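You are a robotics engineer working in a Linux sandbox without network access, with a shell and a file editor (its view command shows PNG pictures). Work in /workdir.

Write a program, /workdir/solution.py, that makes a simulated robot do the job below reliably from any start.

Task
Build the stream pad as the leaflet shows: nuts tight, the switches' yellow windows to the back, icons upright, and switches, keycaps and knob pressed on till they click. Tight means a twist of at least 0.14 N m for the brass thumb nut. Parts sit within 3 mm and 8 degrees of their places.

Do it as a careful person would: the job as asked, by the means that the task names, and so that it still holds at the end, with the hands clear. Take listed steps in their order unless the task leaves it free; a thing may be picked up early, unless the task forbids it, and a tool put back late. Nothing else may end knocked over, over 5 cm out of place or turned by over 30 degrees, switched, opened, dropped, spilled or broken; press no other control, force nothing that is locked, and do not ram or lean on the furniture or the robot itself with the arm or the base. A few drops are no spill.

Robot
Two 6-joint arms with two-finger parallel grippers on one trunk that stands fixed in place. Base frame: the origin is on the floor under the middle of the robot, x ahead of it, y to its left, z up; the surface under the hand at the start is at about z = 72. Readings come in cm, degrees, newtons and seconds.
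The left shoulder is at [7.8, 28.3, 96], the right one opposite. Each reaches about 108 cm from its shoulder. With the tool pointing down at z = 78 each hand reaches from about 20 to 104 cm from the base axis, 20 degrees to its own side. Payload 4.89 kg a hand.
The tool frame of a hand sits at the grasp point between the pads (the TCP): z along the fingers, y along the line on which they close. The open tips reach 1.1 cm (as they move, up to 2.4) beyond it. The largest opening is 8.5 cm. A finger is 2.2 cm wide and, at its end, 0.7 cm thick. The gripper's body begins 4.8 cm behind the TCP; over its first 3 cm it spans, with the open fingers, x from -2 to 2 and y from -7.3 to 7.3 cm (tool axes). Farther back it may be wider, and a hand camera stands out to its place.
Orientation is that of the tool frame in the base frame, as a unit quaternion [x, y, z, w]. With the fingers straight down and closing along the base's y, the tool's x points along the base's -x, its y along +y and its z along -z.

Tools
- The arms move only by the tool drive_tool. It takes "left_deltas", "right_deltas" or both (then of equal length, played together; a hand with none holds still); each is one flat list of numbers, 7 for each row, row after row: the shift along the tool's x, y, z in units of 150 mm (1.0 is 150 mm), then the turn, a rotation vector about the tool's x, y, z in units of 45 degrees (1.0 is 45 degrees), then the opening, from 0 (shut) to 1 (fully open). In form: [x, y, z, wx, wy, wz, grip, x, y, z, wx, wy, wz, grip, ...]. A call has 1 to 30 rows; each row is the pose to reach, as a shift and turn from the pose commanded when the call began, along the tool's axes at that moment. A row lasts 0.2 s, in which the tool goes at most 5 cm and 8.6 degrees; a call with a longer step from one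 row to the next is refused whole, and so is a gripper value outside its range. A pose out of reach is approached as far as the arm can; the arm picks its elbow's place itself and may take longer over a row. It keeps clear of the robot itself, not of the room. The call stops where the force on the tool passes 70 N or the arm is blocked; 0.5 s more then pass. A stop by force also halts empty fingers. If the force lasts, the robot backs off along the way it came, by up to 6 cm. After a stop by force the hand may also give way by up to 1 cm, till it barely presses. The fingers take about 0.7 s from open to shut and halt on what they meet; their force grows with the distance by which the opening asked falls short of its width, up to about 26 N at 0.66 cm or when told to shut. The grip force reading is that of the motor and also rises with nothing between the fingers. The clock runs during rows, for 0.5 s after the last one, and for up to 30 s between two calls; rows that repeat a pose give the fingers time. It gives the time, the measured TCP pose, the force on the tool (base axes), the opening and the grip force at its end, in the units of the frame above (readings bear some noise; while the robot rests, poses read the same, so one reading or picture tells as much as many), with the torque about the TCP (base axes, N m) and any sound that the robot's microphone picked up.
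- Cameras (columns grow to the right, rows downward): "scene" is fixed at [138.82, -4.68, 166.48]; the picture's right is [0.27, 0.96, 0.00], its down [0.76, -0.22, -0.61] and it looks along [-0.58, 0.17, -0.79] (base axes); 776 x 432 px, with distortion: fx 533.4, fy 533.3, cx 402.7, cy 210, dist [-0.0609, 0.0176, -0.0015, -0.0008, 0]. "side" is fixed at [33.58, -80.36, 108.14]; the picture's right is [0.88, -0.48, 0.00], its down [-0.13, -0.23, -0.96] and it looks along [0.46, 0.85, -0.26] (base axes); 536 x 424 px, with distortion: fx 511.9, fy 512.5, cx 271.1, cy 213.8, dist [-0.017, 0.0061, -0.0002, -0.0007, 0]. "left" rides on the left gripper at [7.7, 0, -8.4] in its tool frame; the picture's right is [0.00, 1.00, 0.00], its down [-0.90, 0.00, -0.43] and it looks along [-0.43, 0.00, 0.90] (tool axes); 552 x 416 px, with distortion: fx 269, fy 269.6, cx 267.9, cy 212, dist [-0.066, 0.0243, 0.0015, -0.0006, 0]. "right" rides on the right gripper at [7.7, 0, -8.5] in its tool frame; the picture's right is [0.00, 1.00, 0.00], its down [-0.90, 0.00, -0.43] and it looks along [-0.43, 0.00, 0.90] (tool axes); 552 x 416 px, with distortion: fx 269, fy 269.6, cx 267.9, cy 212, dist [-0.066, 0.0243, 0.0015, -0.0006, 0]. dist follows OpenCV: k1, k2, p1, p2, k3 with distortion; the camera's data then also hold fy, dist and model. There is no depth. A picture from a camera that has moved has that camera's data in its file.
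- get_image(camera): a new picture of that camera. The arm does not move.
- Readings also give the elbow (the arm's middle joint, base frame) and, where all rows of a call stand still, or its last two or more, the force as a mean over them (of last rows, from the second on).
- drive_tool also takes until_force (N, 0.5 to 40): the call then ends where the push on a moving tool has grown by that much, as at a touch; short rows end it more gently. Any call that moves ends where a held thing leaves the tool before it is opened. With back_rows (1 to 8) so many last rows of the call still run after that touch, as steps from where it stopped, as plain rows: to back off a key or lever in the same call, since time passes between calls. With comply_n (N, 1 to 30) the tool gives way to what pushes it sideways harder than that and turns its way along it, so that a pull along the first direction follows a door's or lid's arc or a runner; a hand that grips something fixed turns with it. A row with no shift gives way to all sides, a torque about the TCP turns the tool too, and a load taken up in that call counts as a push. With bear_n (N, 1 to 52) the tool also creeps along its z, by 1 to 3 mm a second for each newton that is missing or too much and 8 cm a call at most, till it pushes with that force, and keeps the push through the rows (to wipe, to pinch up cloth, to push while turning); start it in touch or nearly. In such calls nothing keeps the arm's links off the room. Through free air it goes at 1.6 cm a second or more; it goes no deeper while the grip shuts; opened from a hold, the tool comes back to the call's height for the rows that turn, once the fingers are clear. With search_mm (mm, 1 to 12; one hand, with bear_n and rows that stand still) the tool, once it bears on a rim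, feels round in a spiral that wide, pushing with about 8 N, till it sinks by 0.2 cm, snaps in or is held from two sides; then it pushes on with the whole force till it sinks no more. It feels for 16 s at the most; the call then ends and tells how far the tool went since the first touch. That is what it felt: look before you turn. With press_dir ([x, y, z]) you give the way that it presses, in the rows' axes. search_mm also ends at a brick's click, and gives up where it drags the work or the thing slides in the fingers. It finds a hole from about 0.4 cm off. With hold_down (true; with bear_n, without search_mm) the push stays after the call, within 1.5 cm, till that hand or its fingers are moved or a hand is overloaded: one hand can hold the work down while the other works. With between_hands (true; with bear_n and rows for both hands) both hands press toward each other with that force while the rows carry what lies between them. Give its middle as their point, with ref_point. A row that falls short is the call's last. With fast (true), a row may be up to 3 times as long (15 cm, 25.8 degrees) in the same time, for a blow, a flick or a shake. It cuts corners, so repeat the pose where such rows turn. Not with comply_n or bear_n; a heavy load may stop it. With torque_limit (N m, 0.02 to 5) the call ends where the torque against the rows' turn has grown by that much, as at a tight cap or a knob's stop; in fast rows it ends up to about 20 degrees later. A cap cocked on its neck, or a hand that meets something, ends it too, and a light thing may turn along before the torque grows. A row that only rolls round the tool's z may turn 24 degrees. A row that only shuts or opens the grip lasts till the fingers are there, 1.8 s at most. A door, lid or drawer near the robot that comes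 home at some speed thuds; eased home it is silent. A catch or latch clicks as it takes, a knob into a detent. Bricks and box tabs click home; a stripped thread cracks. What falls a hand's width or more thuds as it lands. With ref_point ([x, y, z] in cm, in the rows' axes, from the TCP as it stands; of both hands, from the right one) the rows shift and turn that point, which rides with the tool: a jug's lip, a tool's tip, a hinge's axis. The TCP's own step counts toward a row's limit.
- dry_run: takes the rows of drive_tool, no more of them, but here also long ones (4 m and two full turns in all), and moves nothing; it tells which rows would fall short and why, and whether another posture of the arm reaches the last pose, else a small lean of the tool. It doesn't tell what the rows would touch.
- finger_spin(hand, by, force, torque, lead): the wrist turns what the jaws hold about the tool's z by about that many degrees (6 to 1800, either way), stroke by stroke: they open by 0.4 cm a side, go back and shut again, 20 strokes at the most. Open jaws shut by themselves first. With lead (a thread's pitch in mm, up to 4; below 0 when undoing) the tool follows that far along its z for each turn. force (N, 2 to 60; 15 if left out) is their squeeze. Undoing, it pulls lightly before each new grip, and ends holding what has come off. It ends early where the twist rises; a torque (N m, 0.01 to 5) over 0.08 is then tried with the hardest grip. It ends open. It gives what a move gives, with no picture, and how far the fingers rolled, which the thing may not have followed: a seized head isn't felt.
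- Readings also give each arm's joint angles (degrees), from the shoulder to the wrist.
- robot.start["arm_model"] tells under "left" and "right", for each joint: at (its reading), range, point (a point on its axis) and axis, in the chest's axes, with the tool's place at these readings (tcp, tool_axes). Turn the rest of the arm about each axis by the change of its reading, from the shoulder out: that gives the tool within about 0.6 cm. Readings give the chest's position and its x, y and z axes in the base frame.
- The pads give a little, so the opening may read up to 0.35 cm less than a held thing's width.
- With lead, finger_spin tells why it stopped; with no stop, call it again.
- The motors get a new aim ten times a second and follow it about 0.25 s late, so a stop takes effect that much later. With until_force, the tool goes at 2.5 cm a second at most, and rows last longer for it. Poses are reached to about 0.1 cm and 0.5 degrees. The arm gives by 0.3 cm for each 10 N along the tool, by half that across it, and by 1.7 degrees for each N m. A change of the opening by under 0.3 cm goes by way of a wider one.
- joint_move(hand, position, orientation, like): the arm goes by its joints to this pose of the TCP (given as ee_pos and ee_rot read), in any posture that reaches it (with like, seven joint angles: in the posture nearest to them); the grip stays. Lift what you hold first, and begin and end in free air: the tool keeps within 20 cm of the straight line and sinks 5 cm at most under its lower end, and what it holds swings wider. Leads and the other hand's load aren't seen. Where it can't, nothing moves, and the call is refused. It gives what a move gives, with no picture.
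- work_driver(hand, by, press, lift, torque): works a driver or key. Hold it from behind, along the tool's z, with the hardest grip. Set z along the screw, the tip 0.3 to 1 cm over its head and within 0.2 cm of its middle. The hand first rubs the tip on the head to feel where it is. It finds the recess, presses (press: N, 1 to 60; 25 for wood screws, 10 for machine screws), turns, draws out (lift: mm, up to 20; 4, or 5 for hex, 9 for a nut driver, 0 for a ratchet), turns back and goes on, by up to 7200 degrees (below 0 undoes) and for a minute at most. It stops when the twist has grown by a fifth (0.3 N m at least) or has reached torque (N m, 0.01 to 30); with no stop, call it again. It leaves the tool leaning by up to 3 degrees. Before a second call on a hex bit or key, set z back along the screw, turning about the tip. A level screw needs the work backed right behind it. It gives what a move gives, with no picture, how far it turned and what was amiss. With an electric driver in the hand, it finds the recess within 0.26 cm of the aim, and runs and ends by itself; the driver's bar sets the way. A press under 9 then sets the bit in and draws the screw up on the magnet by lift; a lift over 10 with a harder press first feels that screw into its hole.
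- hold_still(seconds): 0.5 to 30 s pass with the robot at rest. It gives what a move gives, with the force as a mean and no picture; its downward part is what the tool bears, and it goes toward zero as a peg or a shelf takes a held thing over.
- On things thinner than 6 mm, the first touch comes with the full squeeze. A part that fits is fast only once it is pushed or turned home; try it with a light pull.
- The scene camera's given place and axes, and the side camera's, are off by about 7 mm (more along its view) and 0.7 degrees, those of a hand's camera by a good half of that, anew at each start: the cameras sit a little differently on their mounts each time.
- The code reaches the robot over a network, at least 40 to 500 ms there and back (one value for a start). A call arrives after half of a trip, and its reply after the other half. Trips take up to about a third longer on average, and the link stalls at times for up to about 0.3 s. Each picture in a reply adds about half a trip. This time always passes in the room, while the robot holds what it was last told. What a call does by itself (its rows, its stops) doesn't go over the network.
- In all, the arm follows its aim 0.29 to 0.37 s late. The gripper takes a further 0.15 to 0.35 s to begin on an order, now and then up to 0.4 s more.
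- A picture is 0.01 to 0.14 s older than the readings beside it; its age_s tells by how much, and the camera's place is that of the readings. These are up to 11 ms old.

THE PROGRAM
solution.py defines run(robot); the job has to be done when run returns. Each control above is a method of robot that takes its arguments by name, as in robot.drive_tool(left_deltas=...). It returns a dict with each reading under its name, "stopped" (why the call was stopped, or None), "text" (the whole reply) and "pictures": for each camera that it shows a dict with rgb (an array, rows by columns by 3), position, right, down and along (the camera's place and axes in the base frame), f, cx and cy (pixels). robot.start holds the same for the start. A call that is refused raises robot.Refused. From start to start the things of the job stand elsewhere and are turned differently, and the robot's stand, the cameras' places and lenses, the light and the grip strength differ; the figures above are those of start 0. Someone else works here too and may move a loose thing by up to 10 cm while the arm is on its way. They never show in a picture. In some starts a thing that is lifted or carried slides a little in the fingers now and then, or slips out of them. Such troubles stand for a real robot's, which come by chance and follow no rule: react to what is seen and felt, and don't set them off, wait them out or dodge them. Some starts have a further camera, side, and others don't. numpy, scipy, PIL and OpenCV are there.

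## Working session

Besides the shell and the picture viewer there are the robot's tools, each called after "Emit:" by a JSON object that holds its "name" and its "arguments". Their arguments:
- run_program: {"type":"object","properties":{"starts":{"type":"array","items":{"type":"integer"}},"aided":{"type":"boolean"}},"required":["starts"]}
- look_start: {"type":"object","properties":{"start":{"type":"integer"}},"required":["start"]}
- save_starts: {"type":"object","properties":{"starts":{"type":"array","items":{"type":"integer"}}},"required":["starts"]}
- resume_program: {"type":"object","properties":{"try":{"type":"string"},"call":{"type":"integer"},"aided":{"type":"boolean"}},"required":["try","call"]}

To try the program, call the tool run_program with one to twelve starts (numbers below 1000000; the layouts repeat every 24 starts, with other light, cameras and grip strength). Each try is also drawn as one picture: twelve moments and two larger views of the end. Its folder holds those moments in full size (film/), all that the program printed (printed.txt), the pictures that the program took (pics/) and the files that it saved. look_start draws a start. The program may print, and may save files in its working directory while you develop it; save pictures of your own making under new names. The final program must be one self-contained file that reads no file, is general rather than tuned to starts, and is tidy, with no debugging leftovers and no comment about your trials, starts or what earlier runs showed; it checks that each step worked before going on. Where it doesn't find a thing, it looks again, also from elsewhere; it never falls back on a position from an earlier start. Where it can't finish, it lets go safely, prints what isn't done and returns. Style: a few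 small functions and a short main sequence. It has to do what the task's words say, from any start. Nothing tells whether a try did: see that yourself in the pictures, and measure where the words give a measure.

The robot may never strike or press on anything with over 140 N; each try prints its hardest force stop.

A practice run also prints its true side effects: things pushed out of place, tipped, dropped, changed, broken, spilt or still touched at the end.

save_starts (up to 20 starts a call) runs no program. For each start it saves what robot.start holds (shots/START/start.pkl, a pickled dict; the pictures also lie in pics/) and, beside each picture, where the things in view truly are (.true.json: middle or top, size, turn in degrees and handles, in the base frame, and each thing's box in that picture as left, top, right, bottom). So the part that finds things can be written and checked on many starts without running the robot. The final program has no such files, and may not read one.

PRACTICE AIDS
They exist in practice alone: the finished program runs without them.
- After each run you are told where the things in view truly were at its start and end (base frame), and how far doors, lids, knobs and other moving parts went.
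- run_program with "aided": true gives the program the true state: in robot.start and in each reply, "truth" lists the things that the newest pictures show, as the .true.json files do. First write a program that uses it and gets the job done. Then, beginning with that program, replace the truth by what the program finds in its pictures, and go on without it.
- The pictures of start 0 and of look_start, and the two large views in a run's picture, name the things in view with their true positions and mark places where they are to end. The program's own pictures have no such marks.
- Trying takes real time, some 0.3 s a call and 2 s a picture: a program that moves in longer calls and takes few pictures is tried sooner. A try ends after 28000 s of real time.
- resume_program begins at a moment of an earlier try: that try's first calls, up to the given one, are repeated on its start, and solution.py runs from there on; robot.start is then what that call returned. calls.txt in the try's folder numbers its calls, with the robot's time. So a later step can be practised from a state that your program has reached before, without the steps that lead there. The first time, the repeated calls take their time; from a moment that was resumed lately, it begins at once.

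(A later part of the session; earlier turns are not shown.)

```bash
cd /workdir && cat src/g_detect.py src/h_bench.py
```

```text
# ---------------------------------------------------------------- finding the loose parts

def disc(image, radius):
    """The image's mean over a disc of so many pixels round each pixel."""
    kernel = np.float32(np.hypot(*np.meshgrid(ticks(radius, 1), ticks(radius, 1))) <= radius)
    return cv2.filter2D(np.float32(image), -1, kernel / kernel.sum())


def peaks(strength, least, window, step):
    """Yields the pixels that are the strongest of their window on a plan, and how far each is from its middle."""
    for pixel in np.argwhere((strength == cv2.dilate(strength, np.ones((window, window)))) & (strength > least)):
        yield tuple(pixel), np.r_[(pixel - (np.array(strength.shape) - 1) / 2) * step, 0]


def newcomers(views, middle, step=0.12):
    """Yields the places round a point at which the paired views show a part-sized thing that wasn't there before."""
    middles = middle + np.outer((-0.9, 0.2, 1.3, 2.4), Z)
    changes = [np.mean([1 - like_before(*(plan_view([v], point, (11, 17), step) for v in (view, view.before)), 1)
                        for view in views], axis=0) for point in middles]
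    strengths = np.array([cv2.GaussianBlur(disc(change ** 2, 0.8 / step), (0, 0), 2) for change in changes])
    for pixel, offset in peaks(strengths.max(0), 0.15, 31, step):
        log("! change", middles[strengths.argmax(0)[pixel]] + offset, round(strengths.max(0)[pixel], 2))
        yield middles[strengths.argmax(0)[pixel]] + offset


def blobs(view, level, step=0.16):
    """Yields the places of the part-sized spots that stand out in a view from above."""
    middle = np.r_[view.pose[0][:2], level]
    image = np.float32(plan_view([view], middle, (view.pose[0][2] - level) * np.array([1.0, 0.8]), step))
    ground = cv2.medianBlur(np.uint8(np.clip(image * 100, 0, 255)), 37) / np.float32(100)
    apart = np.min([np.linalg.norm(tones(image) - tones(ground * shade), axis=-1) for shade in (0.72, 0.86, 1.0)], 0)
    apart = np.clip(apart - 1.2, 0, 1)
    strength = cv2.GaussianBlur(1.25 * disc(apart, 1.0 / step) - disc(apart, 2.0 / step), (0, 0), 2)
    for _, offset in peaks(strength, 0.2, 13, step):
        if (abs(view.project(middle + offset) - (view.centre[0], CLEAR_ROWS / 2 + 8)) < (250, CLEAR_ROWS / 2 - 8)).all():
            yield middle + offset


def likely_kinds(sight):
    """The kinds of part whose main colours fill the middle of a sight."""
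    middle = sight.radius[::3, ::3] < 1.1
    colours, ground = sight.colours[::3, ::3][middle], sight.ground[::3, ::3][middle]
    share = {name: np.mean(likeness(colours, shades(name, sight.view)) > np.maximum(ground, 0.3)) for name in MATERIALS}
    share.update(nut=share["brass"], knob=share["black"], switch=share["black"] + share["white"] + 3 * share["stem"])
    return [kind for kind in SHAPES if share[kind] > 0.17]


def stands_out(views, ground):
    """Whether there is more than flat print at a point of the ground: a thing looks different from another side."""
    plans = [cv2.GaussianBlur(tones(plan_view([view], ground, (1.3, 1.3), 0.07)), (0, 0), 2) for view in views]
    change = plans[0] - plans[-1]
    return len(views) < 2 or np.linalg.norm(change - np.median(change, axis=(0, 1)), axis=-1).mean() > 0.9


LEAST_SCORE = {"switch": 0.6, "knob": 1.2, "nut": 2.0, **dict.fromkeys(ICONS, 1.6)}


class Part:
    """A small part at the pose that was measured or is wanted for it."""

    def __init__(self, kind, place, axes, score=0.0):
        self.kind, self.shape, self.place, self.axes, self.score = kind, SHAPES[kind], place, axes, score

    @property
    def tilt(self):
        return angle_between(self.axes[:, 2], Z)

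    @property
    def box(self):
        yaw = heading(self.axes)
        points = self.shape.points @ self.axes.T @ turn(yaw * Z)
        half_x, half_y, top = points.max(0)
        sizes = (half_x, half_y, 0) if self.shape.square else (0, 0, np.hypot(*points.T[:2]).max())
        return (*self.place[:2], yaw, *sizes, self.place[2] + top)

    def distance(self, place):
        return np.linalg.norm((self.place - place)[:2])

    def shows_in(self, view):
        score = Sight(view, self.place, shaded=True).score(self.shape, self.place[None], self.axes[None])[0]
        return score > LEAST_SCORE[self.kind] / 2 - 0.55


def recognise(views, middle, shifts=(X, Y, Z), strictness=1):
    """The part that the views show near a point, if there is one."""
    sights = [Sight(view, middle) for view in views]
    kinds = sorted({kind for sight in sights for kind in likely_kinds(sight)})
    fits = [(kind, *fit_pose(sights, SHAPES[kind], middle, shifts)) for kind in kinds]
    parts = [Part(kind, place, axes, score) for kind, score, place, axes in fits if score > strictness * LEAST_SCORE[kind]]
    return max(parts, key=lambda part: part.score, default=None)


# ---------------------------------------------------------------- the workbench

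# Where things belong on the work board, and its fittings as (x, y, half length, half width, height).
BERTHS = {CASE: (-4.5, 0), HOLDER: (5.5, -30), TRAY: (-4, -52), CIRCUIT: (-9, 28), FOAM: (0, 28), PLATE: (9, 28)}
FITTINGS = [(0, 22.85, 13, 0.45, 1.0), (0, 33.15, 13, 0.45, 1.0), (29, 43, 11.3, 22.5, 33)]
TRAVEL_HEIGHT = 10
SURVEY_ANGLES = [(-70, -12), (0, 5), (70, -12)]
# How far above the case's top each part's foot is when it is home.
SEAT_HEIGHTS = {"nut": 0.65, "switch": 0.16, "knob": 0.73, **dict.fromkeys(ICONS, 1.37)}


def gripper_spheres(opening):
    """The hand as spheres (x, y, z, radius) in the tool's frame."""
    tip = tip_reach(opening)
    fingers = [(x, side * (opening / 2 + y), tip - back, 0)
               for back, thickness in ((0, 0.7), (0.7, 0.8), (1.5, 1.0), (2.5, 1.5), (4.5, 2.8))
               for x in (-1.1, -0.55, 0, 0.55, 1.1) for y in (0, thickness) for side in (-1, 1)]
    body = [(0, y, -6.8, 2.4) for y in (-5.2, -2, 2, 5.2)]
    return np.array(fingers + body + [(*LENS_PLACE, 2.4), (0, 0, -10, 5.8), (0, 0, -14, 6.4), (0, 0, -19, 6.4), (0, 0, -25, 7.5)])


def clearance(boxes, spheres, place, axes):
    """The least gap between the posed spheres and the boxes, each (x, y, yaw, half x, half y, rounding, top)."""
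    centres = place + spheres[:, :3] @ axes.T
    x, y, yaw, half_x, half_y, rounding, top = boxes.T[:, :, None]
    local = (centres[:, 0] - x + 1j * (centres[:, 1] - y)) * np.exp(-1j * np.radians(yaw))
    dx, dy, above = abs(local.real) - half_x, abs(local.imag) - half_y, centres[:, 2] - top
    beside = np.hypot(np.maximum(dx, 0), np.maximum(dy, 0)) + np.minimum(np.maximum(dx, dy), 0) - rounding
    gaps = np.hypot(np.maximum(beside, 0), np.maximum(above, 0)) + np.minimum(np.maximum(beside, above), 0)
    return (gaps - spheres[:, 3]).min()


def box_on(pose, x, y, half_x, half_y, height):
    return (*(pose[0] + pose[1] @ (x, y, 0))[:2], heading(pose[1]), half_x, half_y, 0, pose[0][2] + height)


class Bench:
    """The two hands and all that they know of the things on the table."""

    def __init__(self, robot):
        self.left, self.right = self.hands = Hand(robot, "left"), Hand(robot, "right")
        self.poses = {}  # of the slabs that aren't on the pad
        self.layers = []  # the slabs on the pad
        self.loose = []  # the small parts that lie about
        self.fitted = {}  # the small parts on the pad, as (kind, spot): by how much each stands proud
        self.records = {}  # of the pad and the holder: views of it in good order, and its pose then
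        self.mishaps = []  # the places where something went wrong
        self.busy = None  # the hand that isn't parked

    @property
    def level(self):
        """The height of the work board's top."""
        return self.poses[BOARD][0][2] if self.poses else 72.9

    def berth(self, slab):
        place, axes = self.poses[BOARD]
        return place + axes @ (*BERTHS[slab], slab.rise), axes

    def seat(self, kind, spot):
        """A part as it sits or is to sit on the pad."""
        place, axes = self.poses[CASE]
        height = SEAT_HEIGHTS[kind] + self.fitted.get((kind, spot), 0) + SHAPES[kind].height / 2
        return Part(kind, place + axes @ (*spot, height), axes)

    @property
    def unlatched(self):
        """How many of the parts on the pad have yet to click, or have popped out since."""
        return sum(kind != "nut" for kind, _ in self.fitted) - self.left.clicks - self.right.clicks

    @property
    def stack(self):
        return sum(layer.thickness for layer in self.layers)

    def fixtures(self, without=None):
        """The table, what belongs on it and the pad as far as it is built, as boxes."""
        rows = [(0, 0, 0, 999, 999, 0, self.level - BOARD.thickness)]
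        rows += [box_on(pose, 0, 0, *slab.half, abs(pose[1][2, :2]) @ slab.half) for slab, pose in self.poses.items()
                 if slab is not without]
        if self.poses:
            rows += [box_on(self.poses[BOARD], *fitting) for fitting in FITTINGS]
            rows += [box_on(self.poses[CASE], 0, 0, *PLATE.half, self.stack)]
        return np.array(rows + [self.seat(*job).box for job in self.fitted])

    def boxes(self, without=None):
        """All that a hand must keep clear of."""
        rows = [part.box for part in self.loose if part is not without]
        if self.poses:
            rows += [box_on(self.poses[CASE], *pin, 0.3, 0.3, 2.05) for pin in STUDS + KEYS[:len(self.layers) > 0]]
        return np.r_[self.fixtures(without), np.reshape(rows, (-1, 7))]

    def floor(self, place):
        """The height of what lies under a point."""
        return max(box[6] for box in self.fixtures() if clearance(box[None], np.zeros((1, 4)), place * (1, 1, 0), DOWN) < 0)

    def park(self, hand):
        if hand.aim[0][2] < self.level + TRAVEL_HEIGHT:
            hand.move(np.r_[hand.aim[0][:2], self.level + TRAVEL_HEIGHT], brisk=True)
        hand.move(np.r_[56, hand.base[1] * 1.2, self.level + 25], DOWN, brisk=True)

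    def go(self, hand, place, axes):
        """Take a hand to a pose, just high enough over what is in the way. The other hand makes room first."""
        if self.busy is not hand:
            self.park(self.left if hand is self.right else self.right)
            self.busy = hand
        spheres, boxes = np.r_[gripper_spheres(hand.opening), np.reshape(hand.load, (-1, 4))], self.boxes()
        for height in self.level + np.array([0, 6.5, 8, TRAVEL_HEIGHT]):
            start, end = (np.r_[p[:2], max(p[2], height)] for p in (hand.aim[0], place))
            if all(clearance(boxes, spheres, *pose) > 0.9 for pose in hand.line((start, hand.aim[1]), (end, axes), 1)):
                break
        for pose in ((start, hand.aim[1]), (end, axes), (place, axes)):
            if np.linalg.norm(hand.aim[0] - pose[0]) > 0.01 or not np.allclose(hand.aim[1], pose[1]):
                hand.move(*pose, brisk=not len(hand.load))

    def within_reach(self, hand, place, axes):
        raised = np.r_[place[:2], max(place[2], self.level + TRAVEL_HEIGHT)]
        return hand.reaches(place, axes) and hand.reaches(raised, axes)

    def viewpoint(self, hand, target, yaw, pitch=0, distance=16.5):
        """A free pose that shows the target, turned by about yaw from the arm's heading; it leans out if it must."""
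        outward = unit((target - hand.base) * (1, 1, 0))
        spheres, boxes = gripper_spheres(FULL_OPENING), self.boxes()
        for lean, more in itertools.product((0, 12, 24, 36, 48), (0, 2.5, 5)):
            turned = np.degrees(np.arctan2(outward[1], outward[0])) + np.clip(yaw * (1 + lean / 30), -140, 140)
            pose = aim_camera(target, turn(lean * np.cross(outward, Z)) @ tool_axes(turned, pitch), distance + more)
            if self.within_reach(hand, *pose) and clearance(boxes, spheres, *pose) > 1.3:
                return pose
        return None

    def views(self, hand, target, angles, distance=16.5):
        """Pictures of a point from each (yaw, pitch) that the hand can take up."""
        hand.opening, views = FULL_OPENING, []
        for yaw, pitch in angles:
            pose = self.viewpoint(hand, target, yaw, pitch, distance)
            if pose:
                self.go(hand, *pose)
                views.append(hand.look())
        if not views:
            raise Trouble("no view of that place")
        return views

    def nearer_hand(self, place):
        return min(self.hands, key=lambda hand: np.linalg.norm(place - hand.base) - 4 * (hand is self.busy))

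    def scan(self, x=80, pitch=-LENS_TILT):
        """Pictures from above, in a row along the table."""
        views = []
        for hand, side, stops in ((self.right, -1, (-7, -21, -35, -49)), (self.left, 1, (0, 14, 28, 42, 56))):
            hand.opening = FULL_OPENING
            for y in stops:
                pose = aim_camera(np.array([x, y + (x - 80) * 0.7, self.level]), tool_axes(90 * side, pitch), 26)
                if self.within_reach(hand, *pose):
                    self.go(hand, *pose)
                    views.append(hand.look())
        return views

    def calibrate(self, hand, slab):
        """Make a hand's camera exact by looking at a slab from all sides. Returns where that puts the board."""
        angles = [(-135, 10), (-80, -35), (-25, 8), (25, -30), (80, 10), (135, -25)]
        for _ in range(2):
            miss, pose = fit_mount(self.views(hand, self.poses[slab][0], angles, 20), slab, self.poses[slab])
            if miss < 0.4:
                self.poses[slab] = pose
                return pose[0] - self.poses[BOARD][1] @ (*BERTHS[slab], slab.rise)
            hand.mount[:] = 0
        raise Trouble(f"the {hand.name} camera's views don't agree")

    def set_up(self):
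        """Find the board and the things on it."""
        views = self.scan()
        self.poses[BOARD] = spot(views, BOARD, np.array([80, 5, self.level]), (30, 58), 0.3)[1]
        self.poses.update({slab: self.berth(slab) for slab in BERTHS})
        middle = np.mean([self.calibrate(self.left, PLATE), self.calibrate(self.right, HOLDER)], axis=0)
        self.poses[BOARD] = refine(views, BOARD, (middle, self.poses[BOARD][1]), reaches=(4, 2.5, 1.5))[1]
        log("! board", middle, self.poses[BOARD][0], heading(self.poses[BOARD][1]))
        self.poses.update({slab: self.berth(slab) for slab in (CASE, TRAY, *LAYERS)})
        self.records[HOLDER] = self.survey(HOLDER), self.poses[HOLDER]
        self.take_stock(views)

    def add(self, parts):
        """List the parts that aren't known yet, the likeliest first."""
        for part in sorted(filter(None, parts), key=lambda part: -part.score):
            known = self.loose + [self.seat(*job) for job in self.fitted if job[0] == part.kind]
            if all(np.linalg.norm(other.place - part.place) > 1.2 for other in known):
                self.loose.append(part)

    def take_stock(self, views):
        """List the loose parts that the views show on the board and the table."""
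        seen = []
        for view in views:
            for place in blobs(view, self.level + 0.4):
                height, eye = self.floor(place) + 0.7, view.pose[0]
                if height < self.level + 1.8:
                    seen.append(recognise([view], place + (place - eye) * (height - place[2]) / (place - eye)[2], (X, Y)))
        self.add(seen)

    def setbacks(self, part):
        """How often something has gone wrong at a part's place."""
        return sum(part.distance(place) < 2 for place in self.mishaps)

    def examine(self, guess):
        """Look at a listed part and its neighbours from close by. Returns what truly lies there."""
        hand, twist = self.nearer_hand(guess.place), (0, 40, -40)[self.setbacks(guess) % 3]
        angles = [(twist - 55, 0), (twist + 55, 0)]
        views = self.views(hand, guess.place, angles[::1 if hand.posture(*hand.aim)[2] > 0 else -1])
        for old in [part for part in self.loose if part.distance(guess.place) < 4.5]:
            self.loose.remove(old)
            if stands_out(views, np.r_[old.place[:2], self.floor(old.place)]):
                part = recognise(views, old.place)
                if part and all(map(part.shows_in, views)):
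                    self.add([self.straightened(part, views)])
                elif old is not guess:
                    self.add([old])
        return next((part for part in self.loose if part.distance(guess.place) < 1.3), None)

    def straightened(self, part, views):
        """The part standing upright on what is under it, if the views bear that out; else as it is."""
        middle = np.r_[part.place[:2], self.floor(part.place) + part.shape.height / 2]
        score, place, axes = fit_upright([Sight(view, middle) for view in views], part.shape, middle)
        upright = score > (0.75 if part.tilt < 9 else 0.93) * part.score and abs(place[2] - part.place[2]) < 0.5
        return Part(part.kind, place, axes, part.score) if upright else part

    def searches(self, kind):
        """Search ever more widely for a part, and yield after each search the kinds that are worth a close look."""
        yield [kind]
        self.take_stock(self.scan())
        yield [kind]
        yield SHAPES
        for x in (70, 88, 60):
            self.take_stock(self.scan(x))
            yield [kind]

    def find(self, kind):
        """A loose part of that kind, measured from close by."""
        for kinds in self.searches(kind):
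            guesses = [part for part in self.loose if part.kind in kinds]
            for guess in sorted(guesses, key=lambda part: (part.kind != kind, self.setbacks(part) > 1, -part.score)):
                part = self.examine(guess)
                log("! examined", guess.kind, guess.place, "%.1f" % guess.score, "->", part and part.kind) if not part or part.kind != kind else None
                if part and part.kind == kind:
                    return part
        raise Trouble(f"no {kind} is to be seen")

    def locate(self, slab):
        """Measure a slab where it was last known. If it isn't there, search round that place from higher up."""
        last = pose = self.poses[slab]
        for distance in (26, 34, 42, None):
            views = self.views(self.left, pose[0], SURVEY_ANGLES, 19)
            share, pose = max((fit_slab(views, slab, pose, (reach, 3, 1.5)) for reach in (4, 9)), key=lambda fit: fit[0])
            log("! locate", round(share, 2), pose[0], turn_vector(pose[1]))
            if share > (0.25 if slab is CASE else 0.33):
                self.poses[slab] = pose
                return views
            if distance:
                views = self.views(self.left, last[0], [(-20, -12), (-100, -12), (60, -12)], distance)
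                topmost = self.layers[-1] if slab is CASE and self.layers else slab
                share, pose = search_slab(views, slab, topmost, last[0], self.level)
                log("! searched", round(share, 2), pose[0], turn_vector(pose[1]))
        raise Trouble("a piece of the pad isn't to be seen")

    def track_pad(self, views):
        """Follow the pad, which a push may shift, by the rims of the plate, its holes and what is on it."""
        rims = {hole[:2]: hole for hole in KEY_HOLES[1:]}
        for kind, spot in self.fitted:
            half, height, _ = SHAPES[kind].rims[0]
            height += SEAT_HEIGHTS[kind] + self.fitted[kind, spot] - self.stack
            rims[spot] = *spot, height, half, not SHAPES[kind].square
        place, axes = self.poses[CASE]
        pad = Slab((*PLATE.half * 2, 0), 0, PLATE.colour, rims.values())
        fits = [refine(views, pad, (place + self.stack * Z, axes), reaches=(reach, 2.5, 1.5)) for reach in (3, 6, 12)]
        share, (top, axes) = max(fits, key=lambda fit: fit[0])
        log("! pad", round(share, 2), top - place - self.stack * Z, round(heading(axes), 2))
        if share < 0.3:
            raise Trouble("the pad isn't where it was")
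        self.poses[CASE] = top - self.stack * Z, axes

    def survey(self, slab):
        """Views of the pad or the holder, each paired with the one on record from the same place."""
        if slab is CASE:
            views = self.locate(CASE)
            self.track_pad(views)
        else:
            views = self.views(self.right, self.poses[slab][0], SURVEY_ANGLES, 19)
        earlier, was = self.records.get(slab, ([], None))
        for view in views if earlier else ():
            carried = [old.carried(was, self.poses[slab]) for old in earlier]
            view.before = min(carried, key=lambda old: np.linalg.norm(old.pose[0] - view.pose[0]))
        return views

    def stray(self, slab):
        """A part that has come to lie on or against the pad or the holder, if there is one."""
        views, (middle, axes) = self.survey(slab), self.poses[slab]
        for place in newcomers(views, middle):
            part = recognise(views, place, strictness=0) or Part("switch", place, axes)
            log("! newcomer", part.kind, part.place, "tilt %.0f score %.1f" % (part.tilt, part.score))
            if (abs((part.place - middle) @ axes)[:2] < slab.half + 2.2).all() and self.setbacks(part) < 4:
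                self.loose = [other for other in self.loose if other.distance(part.place) > 1.2] + [part]
                return part
        return None
```

```bash
cd /workdir && cat src/i_grasp.py src/j_steps.py src/k_main.py
```

```text
# ---------------------------------------------------------------- taking things up

# How far above a part's foot the fingertips hold it for fitting.
GRIP_HEIGHTS = {"nut": 0.55, "switch": 0.74, "knob": 1.15, **dict.fromkeys(ICONS, 0.6)}
# How far above its seat a part that misses it meets the pad, and how far above it is let go.
APPROACHES = {"nut": (1.4, 0.2), "switch": (0.5, 0.24), "knob": (1.1, 0.7), **dict.fromkeys(ICONS, (0.42, 0.25))}


class Grasp:
    """A hand's hold on a thing: the thing's pose in the tool's frame, and the opening with which to reach for it."""

    def __init__(self, hand, offset, axes, opening):
        self.hand, self.offset, self.axes, self.opening = hand, np.array(offset, float), axes, opening

    def tool_for(self, place, axes):
        tool = axes @ self.axes.T
        return place - tool @ self.offset, tool

    def held_at(self, place, axes):
        return place + axes @ self.offset, axes @ self.axes


def room(bench, grasp, pose, boxes, opening):
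    """The gap that the hand leaves to all else when it holds the thing at a pose; far below zero out of reach."""
    tool = grasp.tool_for(*pose)
    return clearance(boxes, gripper_spheres(opening), *tool) if bench.within_reach(grasp.hand, *tool) else -9


def closings(part, rough=False):
    """Yields the ways to close on a part: the tool's yaw, the part's axes once squeezed, and its width till then.

    Rough ones take no heed of its faces, and leave it to the part to turn between the fingers.
    """
    if rough:
        normals = turn(np.outer(np.arange(0, 360, 22.5), Z)) @ X
    elif part.shape.square:
        normals = np.r_[part.axes.T[:2], -part.axes.T[:2]]
    else:
        level = unit(np.cross(Z, part.axes[:, 2]) + 0.01 * X)
        normals = turn(np.outer(np.arange(0, 360, 30 if part.tilt < 15 else 180), Z)) @ level
    for normal in normals:
        across = unit(normal * (1, 1, 0))
        if angle_between(normal, across) < 46:
            width = 2 * abs(part.shape.points @ part.axes.T @ across).max()
            yield np.degrees(np.arctan2(-across[0], across[1])), turn(swing(normal, across)) @ part.axes, width


def fitting_grasp(bench, part, seat):
    """The best grasp from straight above with which one hand can take the part to its seat, if there is one."""
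    boxes, best = bench.boxes(part), (0, None)
    depth = tip_reach(1.7) + GRIP_HEIGHTS[part.kind] - part.shape.height / 2
    holds = [(0, 0), (-0.3, 0), (0.3, 0), (0, 0.12)] if part.shape.square else [(0, 0)]
    goals = [seat.axes] if part.shape.square else seat.axes @ turn(np.outer(np.arange(0, 360, 45), Z))
    for hand, (yaw, axes, width), (aside, higher), gap in itertools.product(bench.hands, closings(part), holds, (1.3, 0.5)):
        grasp = Grasp(hand, (aside, 0, depth + higher), tool_axes(yaw).T @ axes, width + gap)
        here = room(bench, grasp, (part.place, axes), boxes, grasp.opening)
        for goal in goals if here > 0.12 else ():
            there = room(bench, grasp, (seat.place + APPROACHES[part.kind][1] * Z, goal), boxes, width)
            rolls = [abs(hand.posture(*grasp.tool_for(*pose))[2]) for pose in ((part.place, axes), (seat.place, goal))]
            worth = 3 + min(here, 0.4) + 3 * min(there, 0.3) + 0.3 * gap - 2 * abs(aside) - sum(rolls) / 700
            worth += 0.3 * (hand is bench.busy) - higher * (1.5 if part.kind in ICONS else 9)
            if there > -0.3 and worth > best[0]:
                best = worth, (grasp, axes, goal)
    return best[1]


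def righting_grasps(bench, part, rough):
    """Yields grasps that may lean, each with its worth, the part's axes in it and the tool's pitch for setting down."""
    boxes, pitches = bench.boxes(part), (-30, 0, 30) if rough else range(-56, 33, 8)
    boxes = boxes[np.hypot(*(boxes[:, :2] - part.place[:2]).T) < 25 + np.hypot(*boxes[:, 3:5].T)]
    for hand, (yaw, axes, width), pitch in itertools.product(bench.hands, closings(part, rough), pitches):
        tool, (ahead, _, up) = tool_axes(yaw, pitch), turn(-yaw * Z) @ axes[:, 2]
        lean = np.degrees(np.arctan2(ahead, up))
        end_pitch = 0 if rough else np.clip(pitch + lean, -58, 34)
        left = 180 if rough else abs(pitch + lean - end_pitch)
        if not bench.within_reach(hand, part.place - 2.4 * tool[:, 2], tool):
            continue
        for aside, cover, gap in itertools.product((0, -0.35, 0.35, -0.7, 0.7), (0.35, 0.1, -0.15), (1.0, 0.4, 1.6)[:2 + rough]):
            grasp = Grasp(hand, (aside, 0, tip_reach(1.7) - cover), tool.T @ axes, width + gap)
            here = min(room(bench, grasp, (part.place, axes), boxes, opening) for opening in (width, width + gap))
            end_tool = tool_axes(0, end_pitch)
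            foot = (part.shape.points @ grasp.axes.T + grasp.offset) @ end_tool[2]
            drop = max(foot.min() - (gripper_spheres(width)[:, :3] @ end_tool[2]).min(), 0)
            worth = 8 * min(here, 0.2) + 0.4 * gap + 1.5 * cover - 0.7 * abs(aside) - 4 * drop - width
            if here > -0.3:
                yield worth - left / 12 - (abs(pitch) + abs(end_pitch)) / 150, grasp, axes, end_pitch


def pick_up(bench, grasp, pose, still_there, widths):
    """Close the hand on the thing at that pose and lift it. The grasp is corrected for where the tool came to rest."""
    hand, (place, axes) = grasp.hand, grasp.tool_for(*pose)
    hand.opening = grasp.opening
    bench.go(hand, place + 3 * Z, axes)
    hand.settle(place + 1.8 * Z, axes, 0.1)
    if still_there and not still_there(hand.look()):
        raise Trouble("it has been moved")
    if hand.feel(place + 0.1 * Z - hand.pose[0], 4, 0.3):
        hand.move(hand.aim[0] + 0.1 * Z)
        if hand.pose[0][2] > place[2] + 0.75:
            hand.move(place + 3 * Z)
            raise Trouble("the fingers met something on the way down")
    else:
        hand.settle(place, axes, 0.07)
    hand.grip(0)
    grasp.offset = hand.pose[1].T @ (pose[0] - hand.pose[0]) * (1, 0, 1)
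    if not widths[0] < hand.width < widths[1]:
        hand.let_go(1, 3)
        raise Trouble("the grip missed")
    hand.move(place + 2.5 * Z)


def take_part(bench, part, grasp, axes, rough=False):
    bench.loose.remove(part)
    try:
        pick_up(bench, grasp, (part.place, axes), None if rough else part.shows_in, (0.7, 2.7))
    except Trouble:
        bench.loose.append(part)
        raise
    grasp.hand.load = [(*grasp.offset, 1.1)]


def clear_spot(bench, part, grasp, pitch):
    """A pose for the held part on a free patch of the board that both hands can reach, with the tool at that pitch."""
    boxes, (middle, board_axes), options = bench.boxes(), bench.poses[BOARD], []
    for x, y, yaw in itertools.product(range(-11, 12, 3), range(-24, 19, 3), range(-135, 136, 45)):
        axes = tool_axes(yaw, pitch) @ grasp.axes
        place = middle + board_axes @ (x, y, -(part.shape.points @ axes[2]).min())
        free = clearance(boxes[boxes[:, 6] > bench.level + 0.1], np.zeros((1, 4)), place, DOWN)
        if free > 3 and all(bench.within_reach(hand, place + 2 * Z, DOWN) for hand in (grasp.hand, bench.left)):
            gap = room(bench, grasp, (place + 0.8 * Z, axes), boxes, 4)
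            roll = abs(grasp.hand.posture(*grasp.tool_for(place, axes))[2])
            way = np.linalg.norm(place - grasp.hand.aim[0])
            options.append((min(free, 6) + 5 * min(gap, 0.3) - way / 20 - roll / 200, place, axes))
    return max(options, key=lambda option: option[0])[1:]


def set_down(bench, part, grasp, pitch=0):
    """Put the held part on a free patch of the board."""
    hand, pose = grasp.hand, clear_spot(bench, part, grasp, pitch)
    place, axes = grasp.tool_for(*pose)
    bench.go(hand, place + 2.5 * Z, axes)
    hand.move(place + 1.0 * Z)
    hand.feel(-1.6 * Z, 2, 0.12)
    bench.loose.append(Part(part.kind, *pose, score=9))
    hand.let_go(1.5, 3)


def bring_in(bench, part, rough=False):
    """Move a part that lies tipped, hemmed in or far off to where it can be taken from straight above."""
    options = list(righting_grasps(bench, part, rough)) or list(righting_grasps(bench, part, not rough))
    if not options:
        bench.loose.remove(part)
        raise Trouble(f"no way to grip the {part.kind}")
    whims = np.random.default_rng(len(bench.mishaps)).normal(0, 0.3 * bench.setbacks(part), len(options))
    _, grasp, axes, pitch = options[np.argmax(whims + [option[0] for option in options])]
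    log("! bring in", grasp.hand.name, grasp.offset, round(grasp.opening, 2), "tool y z", grasp.tool_for(part.place, axes)[1].T[1:].ravel(), "end", pitch, "room %.2f" % room(bench, grasp, (part.place, axes), bench.boxes(part), grasp.opening))
    take_part(bench, part, grasp, axes, rough)
    set_down(bench, part, grasp, pitch)


def fetch(bench, kind, spot):
    """Take up a part of that kind, upright and ready for its seat. Returns it, the grasp and its turn on the seat."""
    for attempt in range(6):
        part, seat = bench.find(kind), bench.seat(kind, spot)
        log("! found", kind, part.place, "tilt %.0f yaw %.0f score %.1f" % (part.tilt, heading(part.axes), part.score))
        well_seen = attempt > 0 or part.score > 1.8 * LEAST_SCORE[kind] or kind != "switch"
        plan = fitting_grasp(bench, part, seat) if part.tilt < 1 and well_seen else None
        if plan:
            take_part(bench, part, *plan[:2])
            return part, plan[0], seat.axes.T @ plan[2]
        bring_in(bench, part)
    raise Trouble(f"the {kind} won't stand upright")


# ---------------------------------------------------------------- the steps of the leaflet

def stacked(bench, slab):
    """The pose of the next layer on the pad."""
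    place, axes = bench.poses[CASE]
    return place + (bench.stack + slab.thickness) * Z, axes


def layer_grasp(bench, slab):
    """A grasp across a layer, as near its middle as there is room, with the fingertips a little below it."""
    pose, boxes, options = bench.poses[slab], bench.boxes(slab), []
    for aside, below, opening in itertools.product((0, 2, -2, 4, -4, 5.5, -5.5), (0.3, 0.15, 0), (7, 6.1)):
        grasp = Grasp(bench.left, (aside, 0, tip_reach(5.4) - slab.thickness - below), tool_axes(90).T, opening)
        gap = room(bench, grasp, pose, boxes, opening)
        options.append((5 * min(gap, 0.3) + 2 * below + 0.2 * opening - 0.15 * abs(aside), grasp))
    return max(options, key=lambda option: option[0])[1]


def lower_layer(bench, slab, grasp):
    """Lower the held layer over the studs. Returns whether it went."""
    hand = grasp.hand
    for _ in range(3):
        place, axes = grasp.tool_for(*stacked(bench, slab))
        bench.go(hand, place + 3.5 * Z, axes)
        view = hand.look()
        (place, axes), tool = grasp.held_at(*view.tool), view.tool[1]
        fits = [refine([view], slab, (place + shift * tool[:, 0], axes), tool.T, tool.T[1:], (8, 3, 1.5)) for shift in (0, -0.6, 0.6)]
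        share, held = max(fits, key=lambda fit: fit[0])
        log("! in hand", round(share, 2), tool.T @ (held[0] - place), turn_vector(held[1] @ axes.T))
        if share < 0.3:
            return False
        grasp.offset, grasp.axes = tool.T @ (held[0] - view.tool[0]), tool.T @ held[1]
        place, axes = grasp.tool_for(*stacked(bench, slab))
        hand.settle(place + 2.3 * Z, axes)
        hand.feel(-2.5 * Z, 5)
        log("! height", hand.pose[0] - place)
        if hand.pose[0][2] > place[2] + 0.8:
            hand.search()
            log("! height", hand.pose[0] - place)
        if hand.pose[0][2] < place[2] + 0.8:
            return True
    return False


def lay(bench, slab):
    """Put a layer on the pad and see that it lies flat there."""
    bench.locate(CASE)
    bench.locate(slab)
    pose, grasp = bench.poses[slab], layer_grasp(bench, slab)
    hand, went = grasp.hand, False
    pick_up(bench, grasp, pose, lambda view: refine([view], slab, pose, reaches=(2,))[0] > 0.15, (4.6, 5.8))
    del bench.poses[slab]
    hand.load = [(x + grasp.offset[0], y, grasp.offset[2], 0.4) for x in range(-8, 9, 2) for y in (-2.5, 0, 2.5)]
    try:
        went = lower_layer(bench, slab, grasp)
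        if not went:
            place, axes = grasp.tool_for(*bench.berth(slab))
            bench.go(hand, place + 1.5 * Z, axes)
            hand.feel(-2 * Z, 3)
    finally:
        (place, axes), height = grasp.held_at(*hand.pose), (stacked(bench, slab) if went else bench.berth(slab))[0][2]
        bench.poses[slab] = np.r_[place[:2], height], turn(heading(axes) * Z)
    hand.let_go(1.4, 4)
    bench.locate(slab)
    (place, axes), home = bench.poses[slab], stacked(bench, slab)[0]
    if np.linalg.norm((place - home)[:2]) > 1.5 or abs(place[2] - home[2]) > 0.25 or angle_between(axes[:, 2], Z) > 2.5:
        raise Trouble("the layer doesn't lie flat on the pad")
    del bench.poses[slab]
    bench.poses[CASE] = np.r_[place[:2], bench.poses[CASE][0][2]], turn(heading(axes) * Z)
    bench.layers.append(slab)


def has_slid(grasp, part, view):
    """Whether the held part shows anywhere else between the fingers than where it was gripped."""
    (place, axes), shifts = grasp.held_at(*view.tool), ticks(1.2, 0.05)
    places = place + np.outer(shifts, view.tool[1][:, 0])
    scores = Sight(view, place, shaded=True).score(part.shape, places, np.tile(axes, (len(shifts), 1, 1)))
    log("! hold %.2f %.2f %.2f" % (shifts[scores.argmax()], scores.max(), scores[abs(shifts) < 0.17].max()))
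    keep("hold", kind=part.kind, expected=(place, axes))
    return scores.max() > scores[abs(shifts) < 0.17].max() + 0.15


def lower_onto(bench, part, grasp, spot, spin):
    """Lower the held part into the mouth of its seat. It isn't pushed home, since the fingers could tug it out again."""
    hand, (rim, depth), is_top = grasp.hand, APPROACHES[part.kind], part.kind not in ("nut", "switch")

    def seated_tool():
        seat = bench.seat(part.kind, spot)
        return grasp.tool_for(seat.place, seat.axes @ spin)

    def is_in():
        log("! height", hand.pose[0] - place, bench.unlatched)
        if is_top and bench.unlatched > 0:
            raise Trouble("a switch popped out")
        return hand.pose[0][2] < place[2] + (rim + depth) / 2

    place, axes = seated_tool()
    bench.go(hand, place + (rim + 1.6) * Z, axes)
    view = hand.look()
    if has_slid(grasp, part, view):
        raise Trouble("it slid in the fingers")
    bench.track_pad([view])
    place, axes = seated_tool()
    for aside in 0.14 * np.array([0 * X, X, -X, Y, -Y] if is_top else [0 * X]):
        hand.settle(place + aside + (rim + 0.25) * Z, axes)
        hand.sink(place[2] + depth, 5 if part.kind == "switch" else 2.5)
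        if is_in():
            return
        if is_top:
            hand.move(hand.aim[0] + 0.3 * Z)
    if not is_top:
        hand.search()
    if not is_in():
        raise Trouble(f"the {part.kind} won't go in")


def bring_to_seat(bench, kind, spot):
    """Fetch a part and lower it onto the pad. Returns the hand, which still holds it."""
    part, grasp, spin = fetch(bench, kind, spot)
    try:
        lower_onto(bench, part, grasp, spot, spin)
    except Trouble as trouble:
        log("! trouble while holding:", trouble)
        if grasp.hand.load:
            set_down(bench, part, grasp)
        raise
    return grasp.hand


def screw_on(bench, spot):
    """Put a nut on a stud and spin it down till the twist asked for is reached."""
    hand = bring_to_seat(bench, "nut", spot)
    hand.let_go(1, 0)
    hand.settle(np.r_[hand.pose[0][:2], bench.seat("nut", spot).place[2] + tip_reach(2.2) + 0.3], hand.aim[1])
    for _ in range(5):
        text = hand.call("finger_spin", hand=hand.name, by=1200, lead=0.8, torque=0.2)
        hand.aim = hand.pose
        if "rose to the torque" in text:
            hand.let_go(0.5, 3)
            bench.fitted["nut", spot] = 0
            del bench.records[CASE]
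            return
    hand.let_go(0.5, 3)
    raise Trouble("the nut doesn't get tight")


def press(bench, kind, spot, force):
    """Press on a part with the shut fingertips."""
    hand, seat = bench.left, bench.seat(kind, spot)
    place = seat.place + (seat.shape.height / 2 + tip_reach(0)) * Z
    turns = [tool_axes(heading(seat.axes) + yaw) for yaw in (0, 90, 180, 270)]
    axes = min((axes for axes in turns if hand.reaches(place, axes)), key=lambda axes: -np.trace(axes.T @ hand.aim[1]))
    hand.opening = 0
    bench.go(hand, place + 1.8 * Z, axes)
    hand.settle(place + 0.7 * Z, axes, 0.15)
    hand.feel(-(1.1 + 0.035 * force + bench.fitted[kind, spot]) * Z, force, 0.15)
    log("! pressed", kind, spot, force, hand.pose[0] - place, "unlatched", bench.unlatched)
    hand.move(place + 1.8 * Z)


def click_home(bench):
    """Press the loose parts on the pad, and if need be the bare switches again, till all have been heard to click."""
    for force in (8, 15, 24):
        topmost = {spot: kind for kind, spot in bench.fitted}
        jobs = [(kind, spot) for spot, kind in topmost.items() if kind == "switch" or bench.fitted[kind, spot]]
        for job in sorted(jobs, key=lambda job: -bench.fitted[job]):
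            unlatched = bench.unlatched
            if unlatched > 0:
                press(bench, *job, force)
            if bench.unlatched < unlatched or unlatched <= 0:
                bench.fitted[job] = 0
    if bench.unlatched > 0:
        raise Trouble("a part on the pad doesn't click")


def sits_right(views, seat):
    """Whether the views show a part on its seat, and the right way round."""
    score, place, axes = fit_upright([Sight(view, seat.place) for view in views], seat.shape, seat.place)
    askew = abs(wrap(heading(axes) - heading(seat.axes))) * seat.shape.square
    log("! sits", seat.kind, "%.2f" % score, place - seat.place, "%.0f" % askew)
    keep("sits", kind=seat.kind, seat=(seat.place, seat.axes))
    return score > 0.5 * LEAST_SCORE[seat.kind] and seat.distance(place) < 0.4 and askew < 25


def plug_in(bench, kind, spot):
    """Put a part on its seat and see that it sits right. A keycap or the knob is also pressed home."""
    is_top = kind != "switch"
    if is_top:
        click_home(bench)
    bring_to_seat(bench, kind, spot).let_go(0.4, 3)
    bench.fitted[kind, spot] = 0.45 if kind == "knob" else 0.15
    try:
        views = bench.survey(CASE)
        if not sits_right(views, bench.seat(kind, spot)):
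            raise Trouble(f"the {kind} doesn't sit right")
        if is_top and bench.unlatched > 1:
            raise Trouble("a switch popped out")
        if is_top:
            click_home(bench)
    except Trouble:
        del bench.fitted[kind, spot]
        raise
    bench.records[CASE] = views, bench.poses[CASE]


# ---------------------------------------------------------------- the job

# Within the front row, the order leaves the fingers a free pair of sides on all keycaps but one.
KEYCAPS = [("yellow", KEYS[1]), ("orange", KEYS[2]), ("red", KEYS[3]),
           ("purple", KEYS[5]), ("green", KEYS[7]), ("blue", KEYS[6]), ("pink", KEYS[4])]
SWITCHES = [("switch", key) for _, key in KEYCAPS]


def put_down(hand):
    """Lower what a hand may still hold till it rests on something, and let it go."""
    if hand.load:
        hand.feel(-12 * Z, 3, 0.45)
        hand.let_go(1.5, 3)


def recover(bench):
    """After a trouble, clear the pad and the holder of stray parts and look at everything anew."""
    put_down(bench.busy)
    if CASE in bench.records:
        for slab in (CASE, HOLDER):
            for _ in range(3):
                part = bench.stray(slab)
                if not part:
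                    break
                bring_in(bench, part, rough=True)
        bench.take_stock(bench.scan())


def persist(bench, step, *arguments):
    """Do a step, and try again if it goes wrong."""
    for attempt in range(8):
        try:
            if attempt:
                recover(bench)
            return step(bench, *arguments)
        except Trouble as trouble:
            log("! TROUBLE", trouble, bench.busy.pose[0])
            bench.mishaps.append(bench.busy.pose[0])
            reason = trouble
    raise Failure(reason)


def record_pad(bench):
    bench.records[CASE] = bench.survey(CASE), bench.poses[CASE]


def build(bench):
    for slab in LAYERS[len(bench.layers):]:
        checkpoint(bench)
        persist(bench, lay, slab)
    if CASE not in bench.records:
        persist(bench, record_pad)
    for stud in STUDS[len(bench.fitted):]:
        log("! ===== nut")
        checkpoint(bench)
        persist(bench, screw_on, stud)
        persist(bench, record_pad)
    for job in [*SWITCHES, *KEYCAPS, ("knob", KEYS[0])]:
        if job not in bench.fitted:
            log("! =====", *job)
            checkpoint(bench)
            persist(bench, plug_in, *job)
    for hand in bench.hands:
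        bench.park(hand)


def run(robot):
    bench = Bench(robot)
    restore(bench) or persist(bench, Bench.set_up)
    keep('state',mounts={h.name:h.mount.copy() for h in bench.hands})
    build(bench)
```

```bash
cd /workdir && cat dbg.py inject.py e25.py e0.py lib.py tools.py ed.py | head -330; ls runs | tail -20; df -h . | tail -1
```

```text
# ==== development harness
import pickle as _pickle, time as _time, traceback as _tb
np.set_printoptions(suppress=True,precision=2,linewidth=220)
_F=open('log.txt','w'); _P=open('log.pkl','wb'); _T0=_time.time(); _CAP=globals().get('_CAP',4500); _OFFSET=globals().get('_OFFSET',0)
def log(*a): print(*a,file=_F,flush=True)
def keep(tag,**k): _pickle.dump(dict(tag=tag,**k),_P); _P.flush()
def _pack(v): return dict(v.__dict__,rgb=cv2.imencode('.jpg',v.rgb,[cv2.IMWRITE_JPEG_QUALITY,97,cv2.IMWRITE_JPEG_SAMPLING_FACTOR,cv2.IMWRITE_JPEG_SAMPLING_FACTOR_444])[1],before=None)
def _unpack(d):
    v=View.__new__(View); v.__dict__.update(d,rgb=cv2.imdecode(d['rgb'],1)); return v
class Spy:
    def __init__(s,robot):
        s._r=robot; s.start=robot.start; s.Refused=robot.Refused; s.last=robot.start; s.n=0; s.truth=robot.start.get('truth'); s.w={}
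        if 'arm_model' not in s.start or 'left_ee_pos' not in s.start:
            s.n=1; s.start={**robot.hold_still(seconds=.5),'arm_model':robot.start.get('arm_model') or _ARM}
    def __getattr__(s,name):
        def call(**k):
            if _time.time()-_T0>_CAP: raise TimeoutError('wall cap')
            r=getattr(s._r,name)(**k); s.n+=1
            if name=='get_image':
                s.truth=r.get('truth')
                keep('pic',n=s.n,cam=k['camera'],pic=r['pictures'][k['camera']],truth=s.truth,r={a:b for a,b in s.last.items() if a not in('pictures','truth','text')}); log(s.n,'pic',k['camera'],*[l for l in r['text'].split('\n') if 'heard' in l])
            elif name!='dry_run':
                s.last=r
                h=k.get('hand') or ('left' if 'left_deltas' in k else 'right')
                extra=[l[:130] for l in r['text'].split('\n') if not l.startswith(('t:','left_','right_','chest')) and 'joints allow' not in l and 'changed by as much' not in l]
                opts={a:b for a,b in k.items() if not a.endswith('deltas') and a not in('fast','hand')}
                F=np.array(r[h+'_contact_force']); w=r[h+'_grip_width']
                mark='!' if extra or opts or r['stopped'] or np.linalg.norm(F)>3 or abs(w-s.w.get(h,w))>.05 else ' '
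                s.w[h]=w
                log(s.n,mark,h[0],'t%.0f'%r['t'],opts or '',np.array(r[h+'_ee_pos']),'F',F,'w',w,'STOP' if r['stopped'] else '',*extra)
            return r
        return call
def truths(robot,cam='scene'):
    robot.get_image(camera=cam); t=robot.truth; return (t['things'] if isinstance(t,dict) else t) or []
_run=run
def run(robot):
    try: _run(Spy(robot))
    except Exception:
        log('! '+_tb.format_exc()); print(_tb.format_exc().splitlines()[-1])
    finally:
        log('! wall %.0f cpu %.0f'%(_time.time()-_T0,_time.process_time()))
def checkpoint(b):
    names={globals()[n]:n for n in 'BOARD CASE HOLDER TRAY CIRCUIT FOAM PLATE'.split()}
    keep('check',n=b.left.robot.n,poses={names[s]:p for s,p in b.poses.items()},loose=[(p.kind,p.place,p.axes,p.score) for p in b.loose],fitted=dict(b.fitted),records={names[s]:([_pack(v) for v in V],p) for s,(V,p) in b.records.items()},layers=[names[s] for s in b.layers],
         hands={h.name:dict(mount=h.mount.copy(),bias=h.bias,biases=list(h.biases),aim=h.aim,opening=h.opening,clicks=h.clicks) for h in b.hands},busy=b.busy.name,mishaps=list(b.mishaps))
    log('! checkpoint',b.left.robot.n)
def restore(b):
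    if not _RESUME: return False
    c=_pickle.loads(_RESUME)
    b.poses={globals()[n]:p for n,p in c['poses'].items()}; b.loose=[Part(*p) for p in c['loose']]; b.mishaps=c.get('mishaps',[]); b.layers=[globals()[n] for n in c['layers']]
    b.fitted=c['fitted'] if isinstance(c['fitted'],dict) else {(k,tuple(s)):0 for k,s in c['fitted']}
    b.records={globals()[n]:([_unpack(v) for v in V],p) for n,(V,p) in c.get('records',{}).items()}
    for h in b.hands: h.__dict__.update(c['hands'][h.name])
    b.busy=getattr(b,c['busy']); b.left.robot.n+=c['n']+_OFFSET
    return True
# deliberate drops, to practise recovery
_rng=None; _DROP=globals().get('_DROP',(.12,.1))
def _chance(bench,p):
    global _rng
    if _rng is None: _rng=np.random.default_rng(int(abs(bench.poses[BOARD][0][:2].sum())*1e4))
    return _rng.random()<p
def zs(bench,tag):
    c=bench.poses[CASE][0]
    log('! Z',tag,'unlatched',bench.unlatched,[(x['name'][:3],*np.round(np.array(x['centre'][:2])-c[:2],1).tolist(),x['centre'][2],x['tilt'],round(x['yaw'])) for x in truths(bench.left.robot) if abs(x['centre'][0]-c[0])<7 and abs(x['centre'][1]-c[1])<12 and (tag=='end' or (x['centre'][2] not in (75.4,74.8,75.1,75.8,75.5,76.3) or x['tilt']>2) or x['centre'][2]==75.4 and 'switch' in x['name'])])
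_lower_onto,_lower_layer,_persist,_build=lower_onto,lower_layer,persist,build
def lower_onto(bench,part,grasp,spot,spin):
    if _chance(bench,_DROP[0]):
        hand=grasp.hand; seat=bench.seat(part.kind,spot); place,axes=grasp.tool_for(seat.place,seat.axes@spin)
        to=bench.poses[CASE][0]+[_rng.uniform(-5.5,5.5),_rng.uniform(-10.5,10.5),0]
        bench.go(hand,np.r_[to[:2],bench.level+8],axes@turn(_rng.uniform(-20,20)*Z)); hand.load=[]; hand.grip(3)
        log('! DROPPED',part.kind,to-bench.poses[CASE][0]); bench.park(hand); zs(bench,'dropped')
        raise Trouble('deliberate drop')
    _lower_onto(bench,part,grasp,spot,spin)
def lower_layer(bench,slab,grasp):
    if _chance(bench,_DROP[1]):
        hand=grasp.hand; place,axes=grasp.tool_for(*stacked(bench,slab)); u=_rng.uniform(0,1); to=hand.aim[0]*u+place*(1-u)
        bench.go(hand,np.r_[to[:2],bench.level+8],axes); hand.load=[]; hand.grip(7); log('! DROPPED layer %.2f'%u)
        log('! T',[(x['name'][:9],x['centre'],x['tilt'],x['yaw']) for x in truths(bench.left.robot) if 'pla' in x['name'] or 'pad' in x['name']])
        raise Trouble('deliberate drop')
    return _lower_layer(bench,slab,grasp)
def build(bench):
    try: _build(bench)
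    finally:
        global _CAP
        _CAP=1e9; zs(bench,'end')
_DROP=(.1,.08); _CAP=4500
# deliberate drops, to practise recovery
_rng=None; _DROP=globals().get('_DROP',(.12,.1))
def _chance(bench,p):
    global _rng
    if _rng is None: _rng=np.random.default_rng(int(abs(bench.poses[BOARD][0][:2].sum())*1e4))
    return _rng.random()<p
def zs(bench,tag):
    c=bench.poses[CASE][0]
    log('! Z',tag,'unlatched',bench.unlatched,[(x['name'][:3],*np.round(np.array(x['centre'][:2])-c[:2],1).tolist(),x['centre'][2],x['tilt'],round(x['yaw'])) for x in truths(bench.left.robot) if abs(x['centre'][0]-c[0])<7 and abs(x['centre'][1]-c[1])<12 and (tag=='end' or (x['centre'][2] not in (75.4,74.8,75.1,75.8,75.5,76.3) or x['tilt']>2) or x['centre'][2]==75.4 and 'switch' in x['name'])])
_lower_onto,_lower_layer,_persist,_build=lower_onto,lower_layer,persist,build
def lower_onto(bench,part,grasp,spot,spin):
    if _chance(bench,_DROP[0]):
        hand=grasp.hand; seat=bench.seat(part.kind,spot); place,axes=grasp.tool_for(seat.place,seat.axes@spin)
        to=bench.poses[CASE][0]+[_rng.uniform(-5.5,5.5),_rng.uniform(-10.5,10.5),0]
        bench.go(hand,np.r_[to[:2],bench.level+8],axes@turn(_rng.uniform(-20,20)*Z)); hand.load=[]; hand.grip(3)
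        log('! DROPPED',part.kind,to-bench.poses[CASE][0]); bench.park(hand); zs(bench,'dropped')
        raise Trouble('deliberate drop')
    _lower_onto(bench,part,grasp,spot,spin)
def lower_layer(bench,slab,grasp):
    if _chance(bench,_DROP[1]):
        hand=grasp.hand; place,axes=grasp.tool_for(*stacked(bench,slab)); u=_rng.uniform(0,1); to=hand.aim[0]*u+place*(1-u)
        bench.go(hand,np.r_[to[:2],bench.level+8],axes); hand.load=[]; hand.grip(7); log('! DROPPED layer %.2f'%u)
        log('! T',[(x['name'][:9],x['centre'],x['tilt'],x['yaw']) for x in truths(bench.left.robot) if 'pla' in x['name'] or 'pad' in x['name']])
        raise Trouble('deliberate drop')
    return _lower_layer(bench,slab,grasp)
def build(bench):
    try: _build(bench)
    finally:
        global _CAP
        _CAP=1e9; zs(bench,'end')

import glob,pickle,sys,time
exec(''.join(open(f).read() for f in sorted(glob.glob('/workdir/src/*.py'))))
from tools import sheet,records
np.set_printoptions(suppress=True,precision=2,linewidth=200)
def load(d):
    L=list(records(d)); M={'left':np.zeros(6),'right':np.zeros(6),'scene':np.zeros(6)}
    for l in L:
        if 'pic' in l: l['v']=View(l['pic'],M[l['cam']])
    for l in L:
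        if l['tag']=='state':
            for h in l['mounts']: M[h][:]=l['mounts'][h]
    return L
def bgr(a): return np.clip(a,0,255).astype(np.uint8)[...,::-1].copy()
MAN={3:dict(blue=(338,80),pink=(628,199),purple=(449,288),knob=(490,258)),4:dict(blue=(570,131),pink=(395,196),purple=(449,354),knob=(438,203)),5:dict(purple=(540,113),pink=(541,157),blue=(737,129),knob=(600,340)),13:dict(purple=(359,152),blue=(247,264),pink=(544,310),knob=(461,278)),15:dict(pink=(475,57),purple=(232,307),blue=(552,265),knob=(391,91)),20:dict(blue=(305,218),pink=(490,194),purple=(565,292),knob=(571,117))}
def things(L):
    T={}
    for l in L:
        t=l.get('truth') or []
        for x in (t['things'] if isinstance(t,dict) else t): T[(x['name'],*np.round(x['centre'][:2]))]=x
    return list(T.values())
def kindof(n): return 'switch' if 'swap' in n else 'nut' if 'nut' in n else n.split()[0] if 'keycap' in n else n
PAL=dict(ink=(0,0,0),edge=(0,255,255),black=(0,0,0),white=(255,255,255),housing=(170,170,170),steel=(200,200,255),window=(255,220,0),stem=(255,0,0),brass=(200,150,0),red=(255,0,0),orange=(255,128,0),yellow=(255,255,0),green=(0,255,0),blue=(0,80,255),purple=(160,0,255),pink=(255,150,180))
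def draw(s,shape,p,R,k=1):
    a=np.clip(s.colours*120,0,255).astype(np.uint8); b=(a*.5+40).astype(np.uint8)
    t=unit((s.eye-p)@R); vis=(shape.normals@t>0)&shape.seen[np.argmax(DIRECTIONS@t)]
    q=(shape.points@R.T+p-s.eye)@s.axes; uv=((q[:,:2]*s.range/q[:,2:]+s.HALF)/s.PIXEL+.5).astype(int).clip(0,len(a)-1)
    for (u,v),m in zip(uv[vis],shape.material[vis]): b[v,u]=PAL[shape.materials[m]]
    e=s.evidence(shape).max(0); c=np.repeat(np.clip(e*127+128,0,255)[...,None],3,2)
    return bgr(np.concatenate([x[25:-25,25:-25] for x in (a,b,c)],1))
def tiltyaw(R): return angle_between(R[:,2],Z), wrap(heading(turn(-swing(Z,R[:,2]))@R)-90)
def close():
    return [(s,t,[View(p,m) for p,m in V]) for s,t,V in pickle.load(open('/workdir/tmp/close.pkl','rb'))]
def tr(l,name):
    t=l['truth']; t=t['things'] if isinstance(t,dict) else t
    return [x for x in t if name in x['name']]
def log(*a): print(*a)
def keep(*a,**k): pass
import cv2, numpy as np, sys
def up(path, out, box=None, k=3):
    im=cv2.imread(path)
    if box: im=im[box[1]:box[3],box[0]:box[2]]
    cv2.imwrite(out, cv2.resize(im,None,fx=k,fy=k,interpolation=cv2.INTER_CUBIC))
def sheet(paths, out, cols=3, k=1, labels=None):
    ims=[cv2.imread(p) if isinstance(p,str) else p for p in paths]
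    ims=[cv2.resize(i,None,fx=k,fy=k,interpolation=cv2.INTER_CUBIC if k>1 else cv2.INTER_AREA) for i in ims]
    h=max(i.shape[0] for i in ims); w=max(i.shape[1] for i in ims)
    rows=(len(ims)+cols-1)//cols
    S=np.zeros((rows*h,cols*w,3),np.uint8)
    for n,i in enumerate(ims):
        y,x=n//cols*h,n%cols*w
        S[y:y+i.shape[0],x:x+i.shape[1]]=i
        if labels: cv2.putText(S,str(labels[n]),(x+3,y+14),cv2.FONT_HERSHEY_SIMPLEX,0.5,(0,0,0),3); cv2.putText(S,str(labels[n]),(x+3,y+14),cv2.FONT_HERSHEY_SIMPLEX,0.5,(0,255,255),1)
    cv2.imwrite(out,S)

def records(d):
    import pickle
    with open(d+'/log.pkl','rb') as f:
        while True:
            try: x=pickle.load(f)
            except (EOFError,pickle.UnpicklingError): return
            if isinstance(x,list): yield from x
            else: yield x
def sub(f,a,b):
    s=open(f).read(); assert s.count(a)==1,(f,a,s.count(a)); open(f,'w').write(s.replace(a,b))
def between(f,a,b,new):
    s=open(f).read(); i=s.index(a); j=s.index(b,i) if b else len(s); open(f,'w').write(s[:i]+new+s[j:])
019_start6
019_start7
019_start8
019_start9
020_start2
021_start2
022_start2
023_start2
024_start13
024_start14
024_start15
024_start16
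024_start17
024_start18
024_start19
024_start20
024_start21
024_start22
024_start23
024_start24
/dev/vda        252G  7.7G   74G  10% /
```

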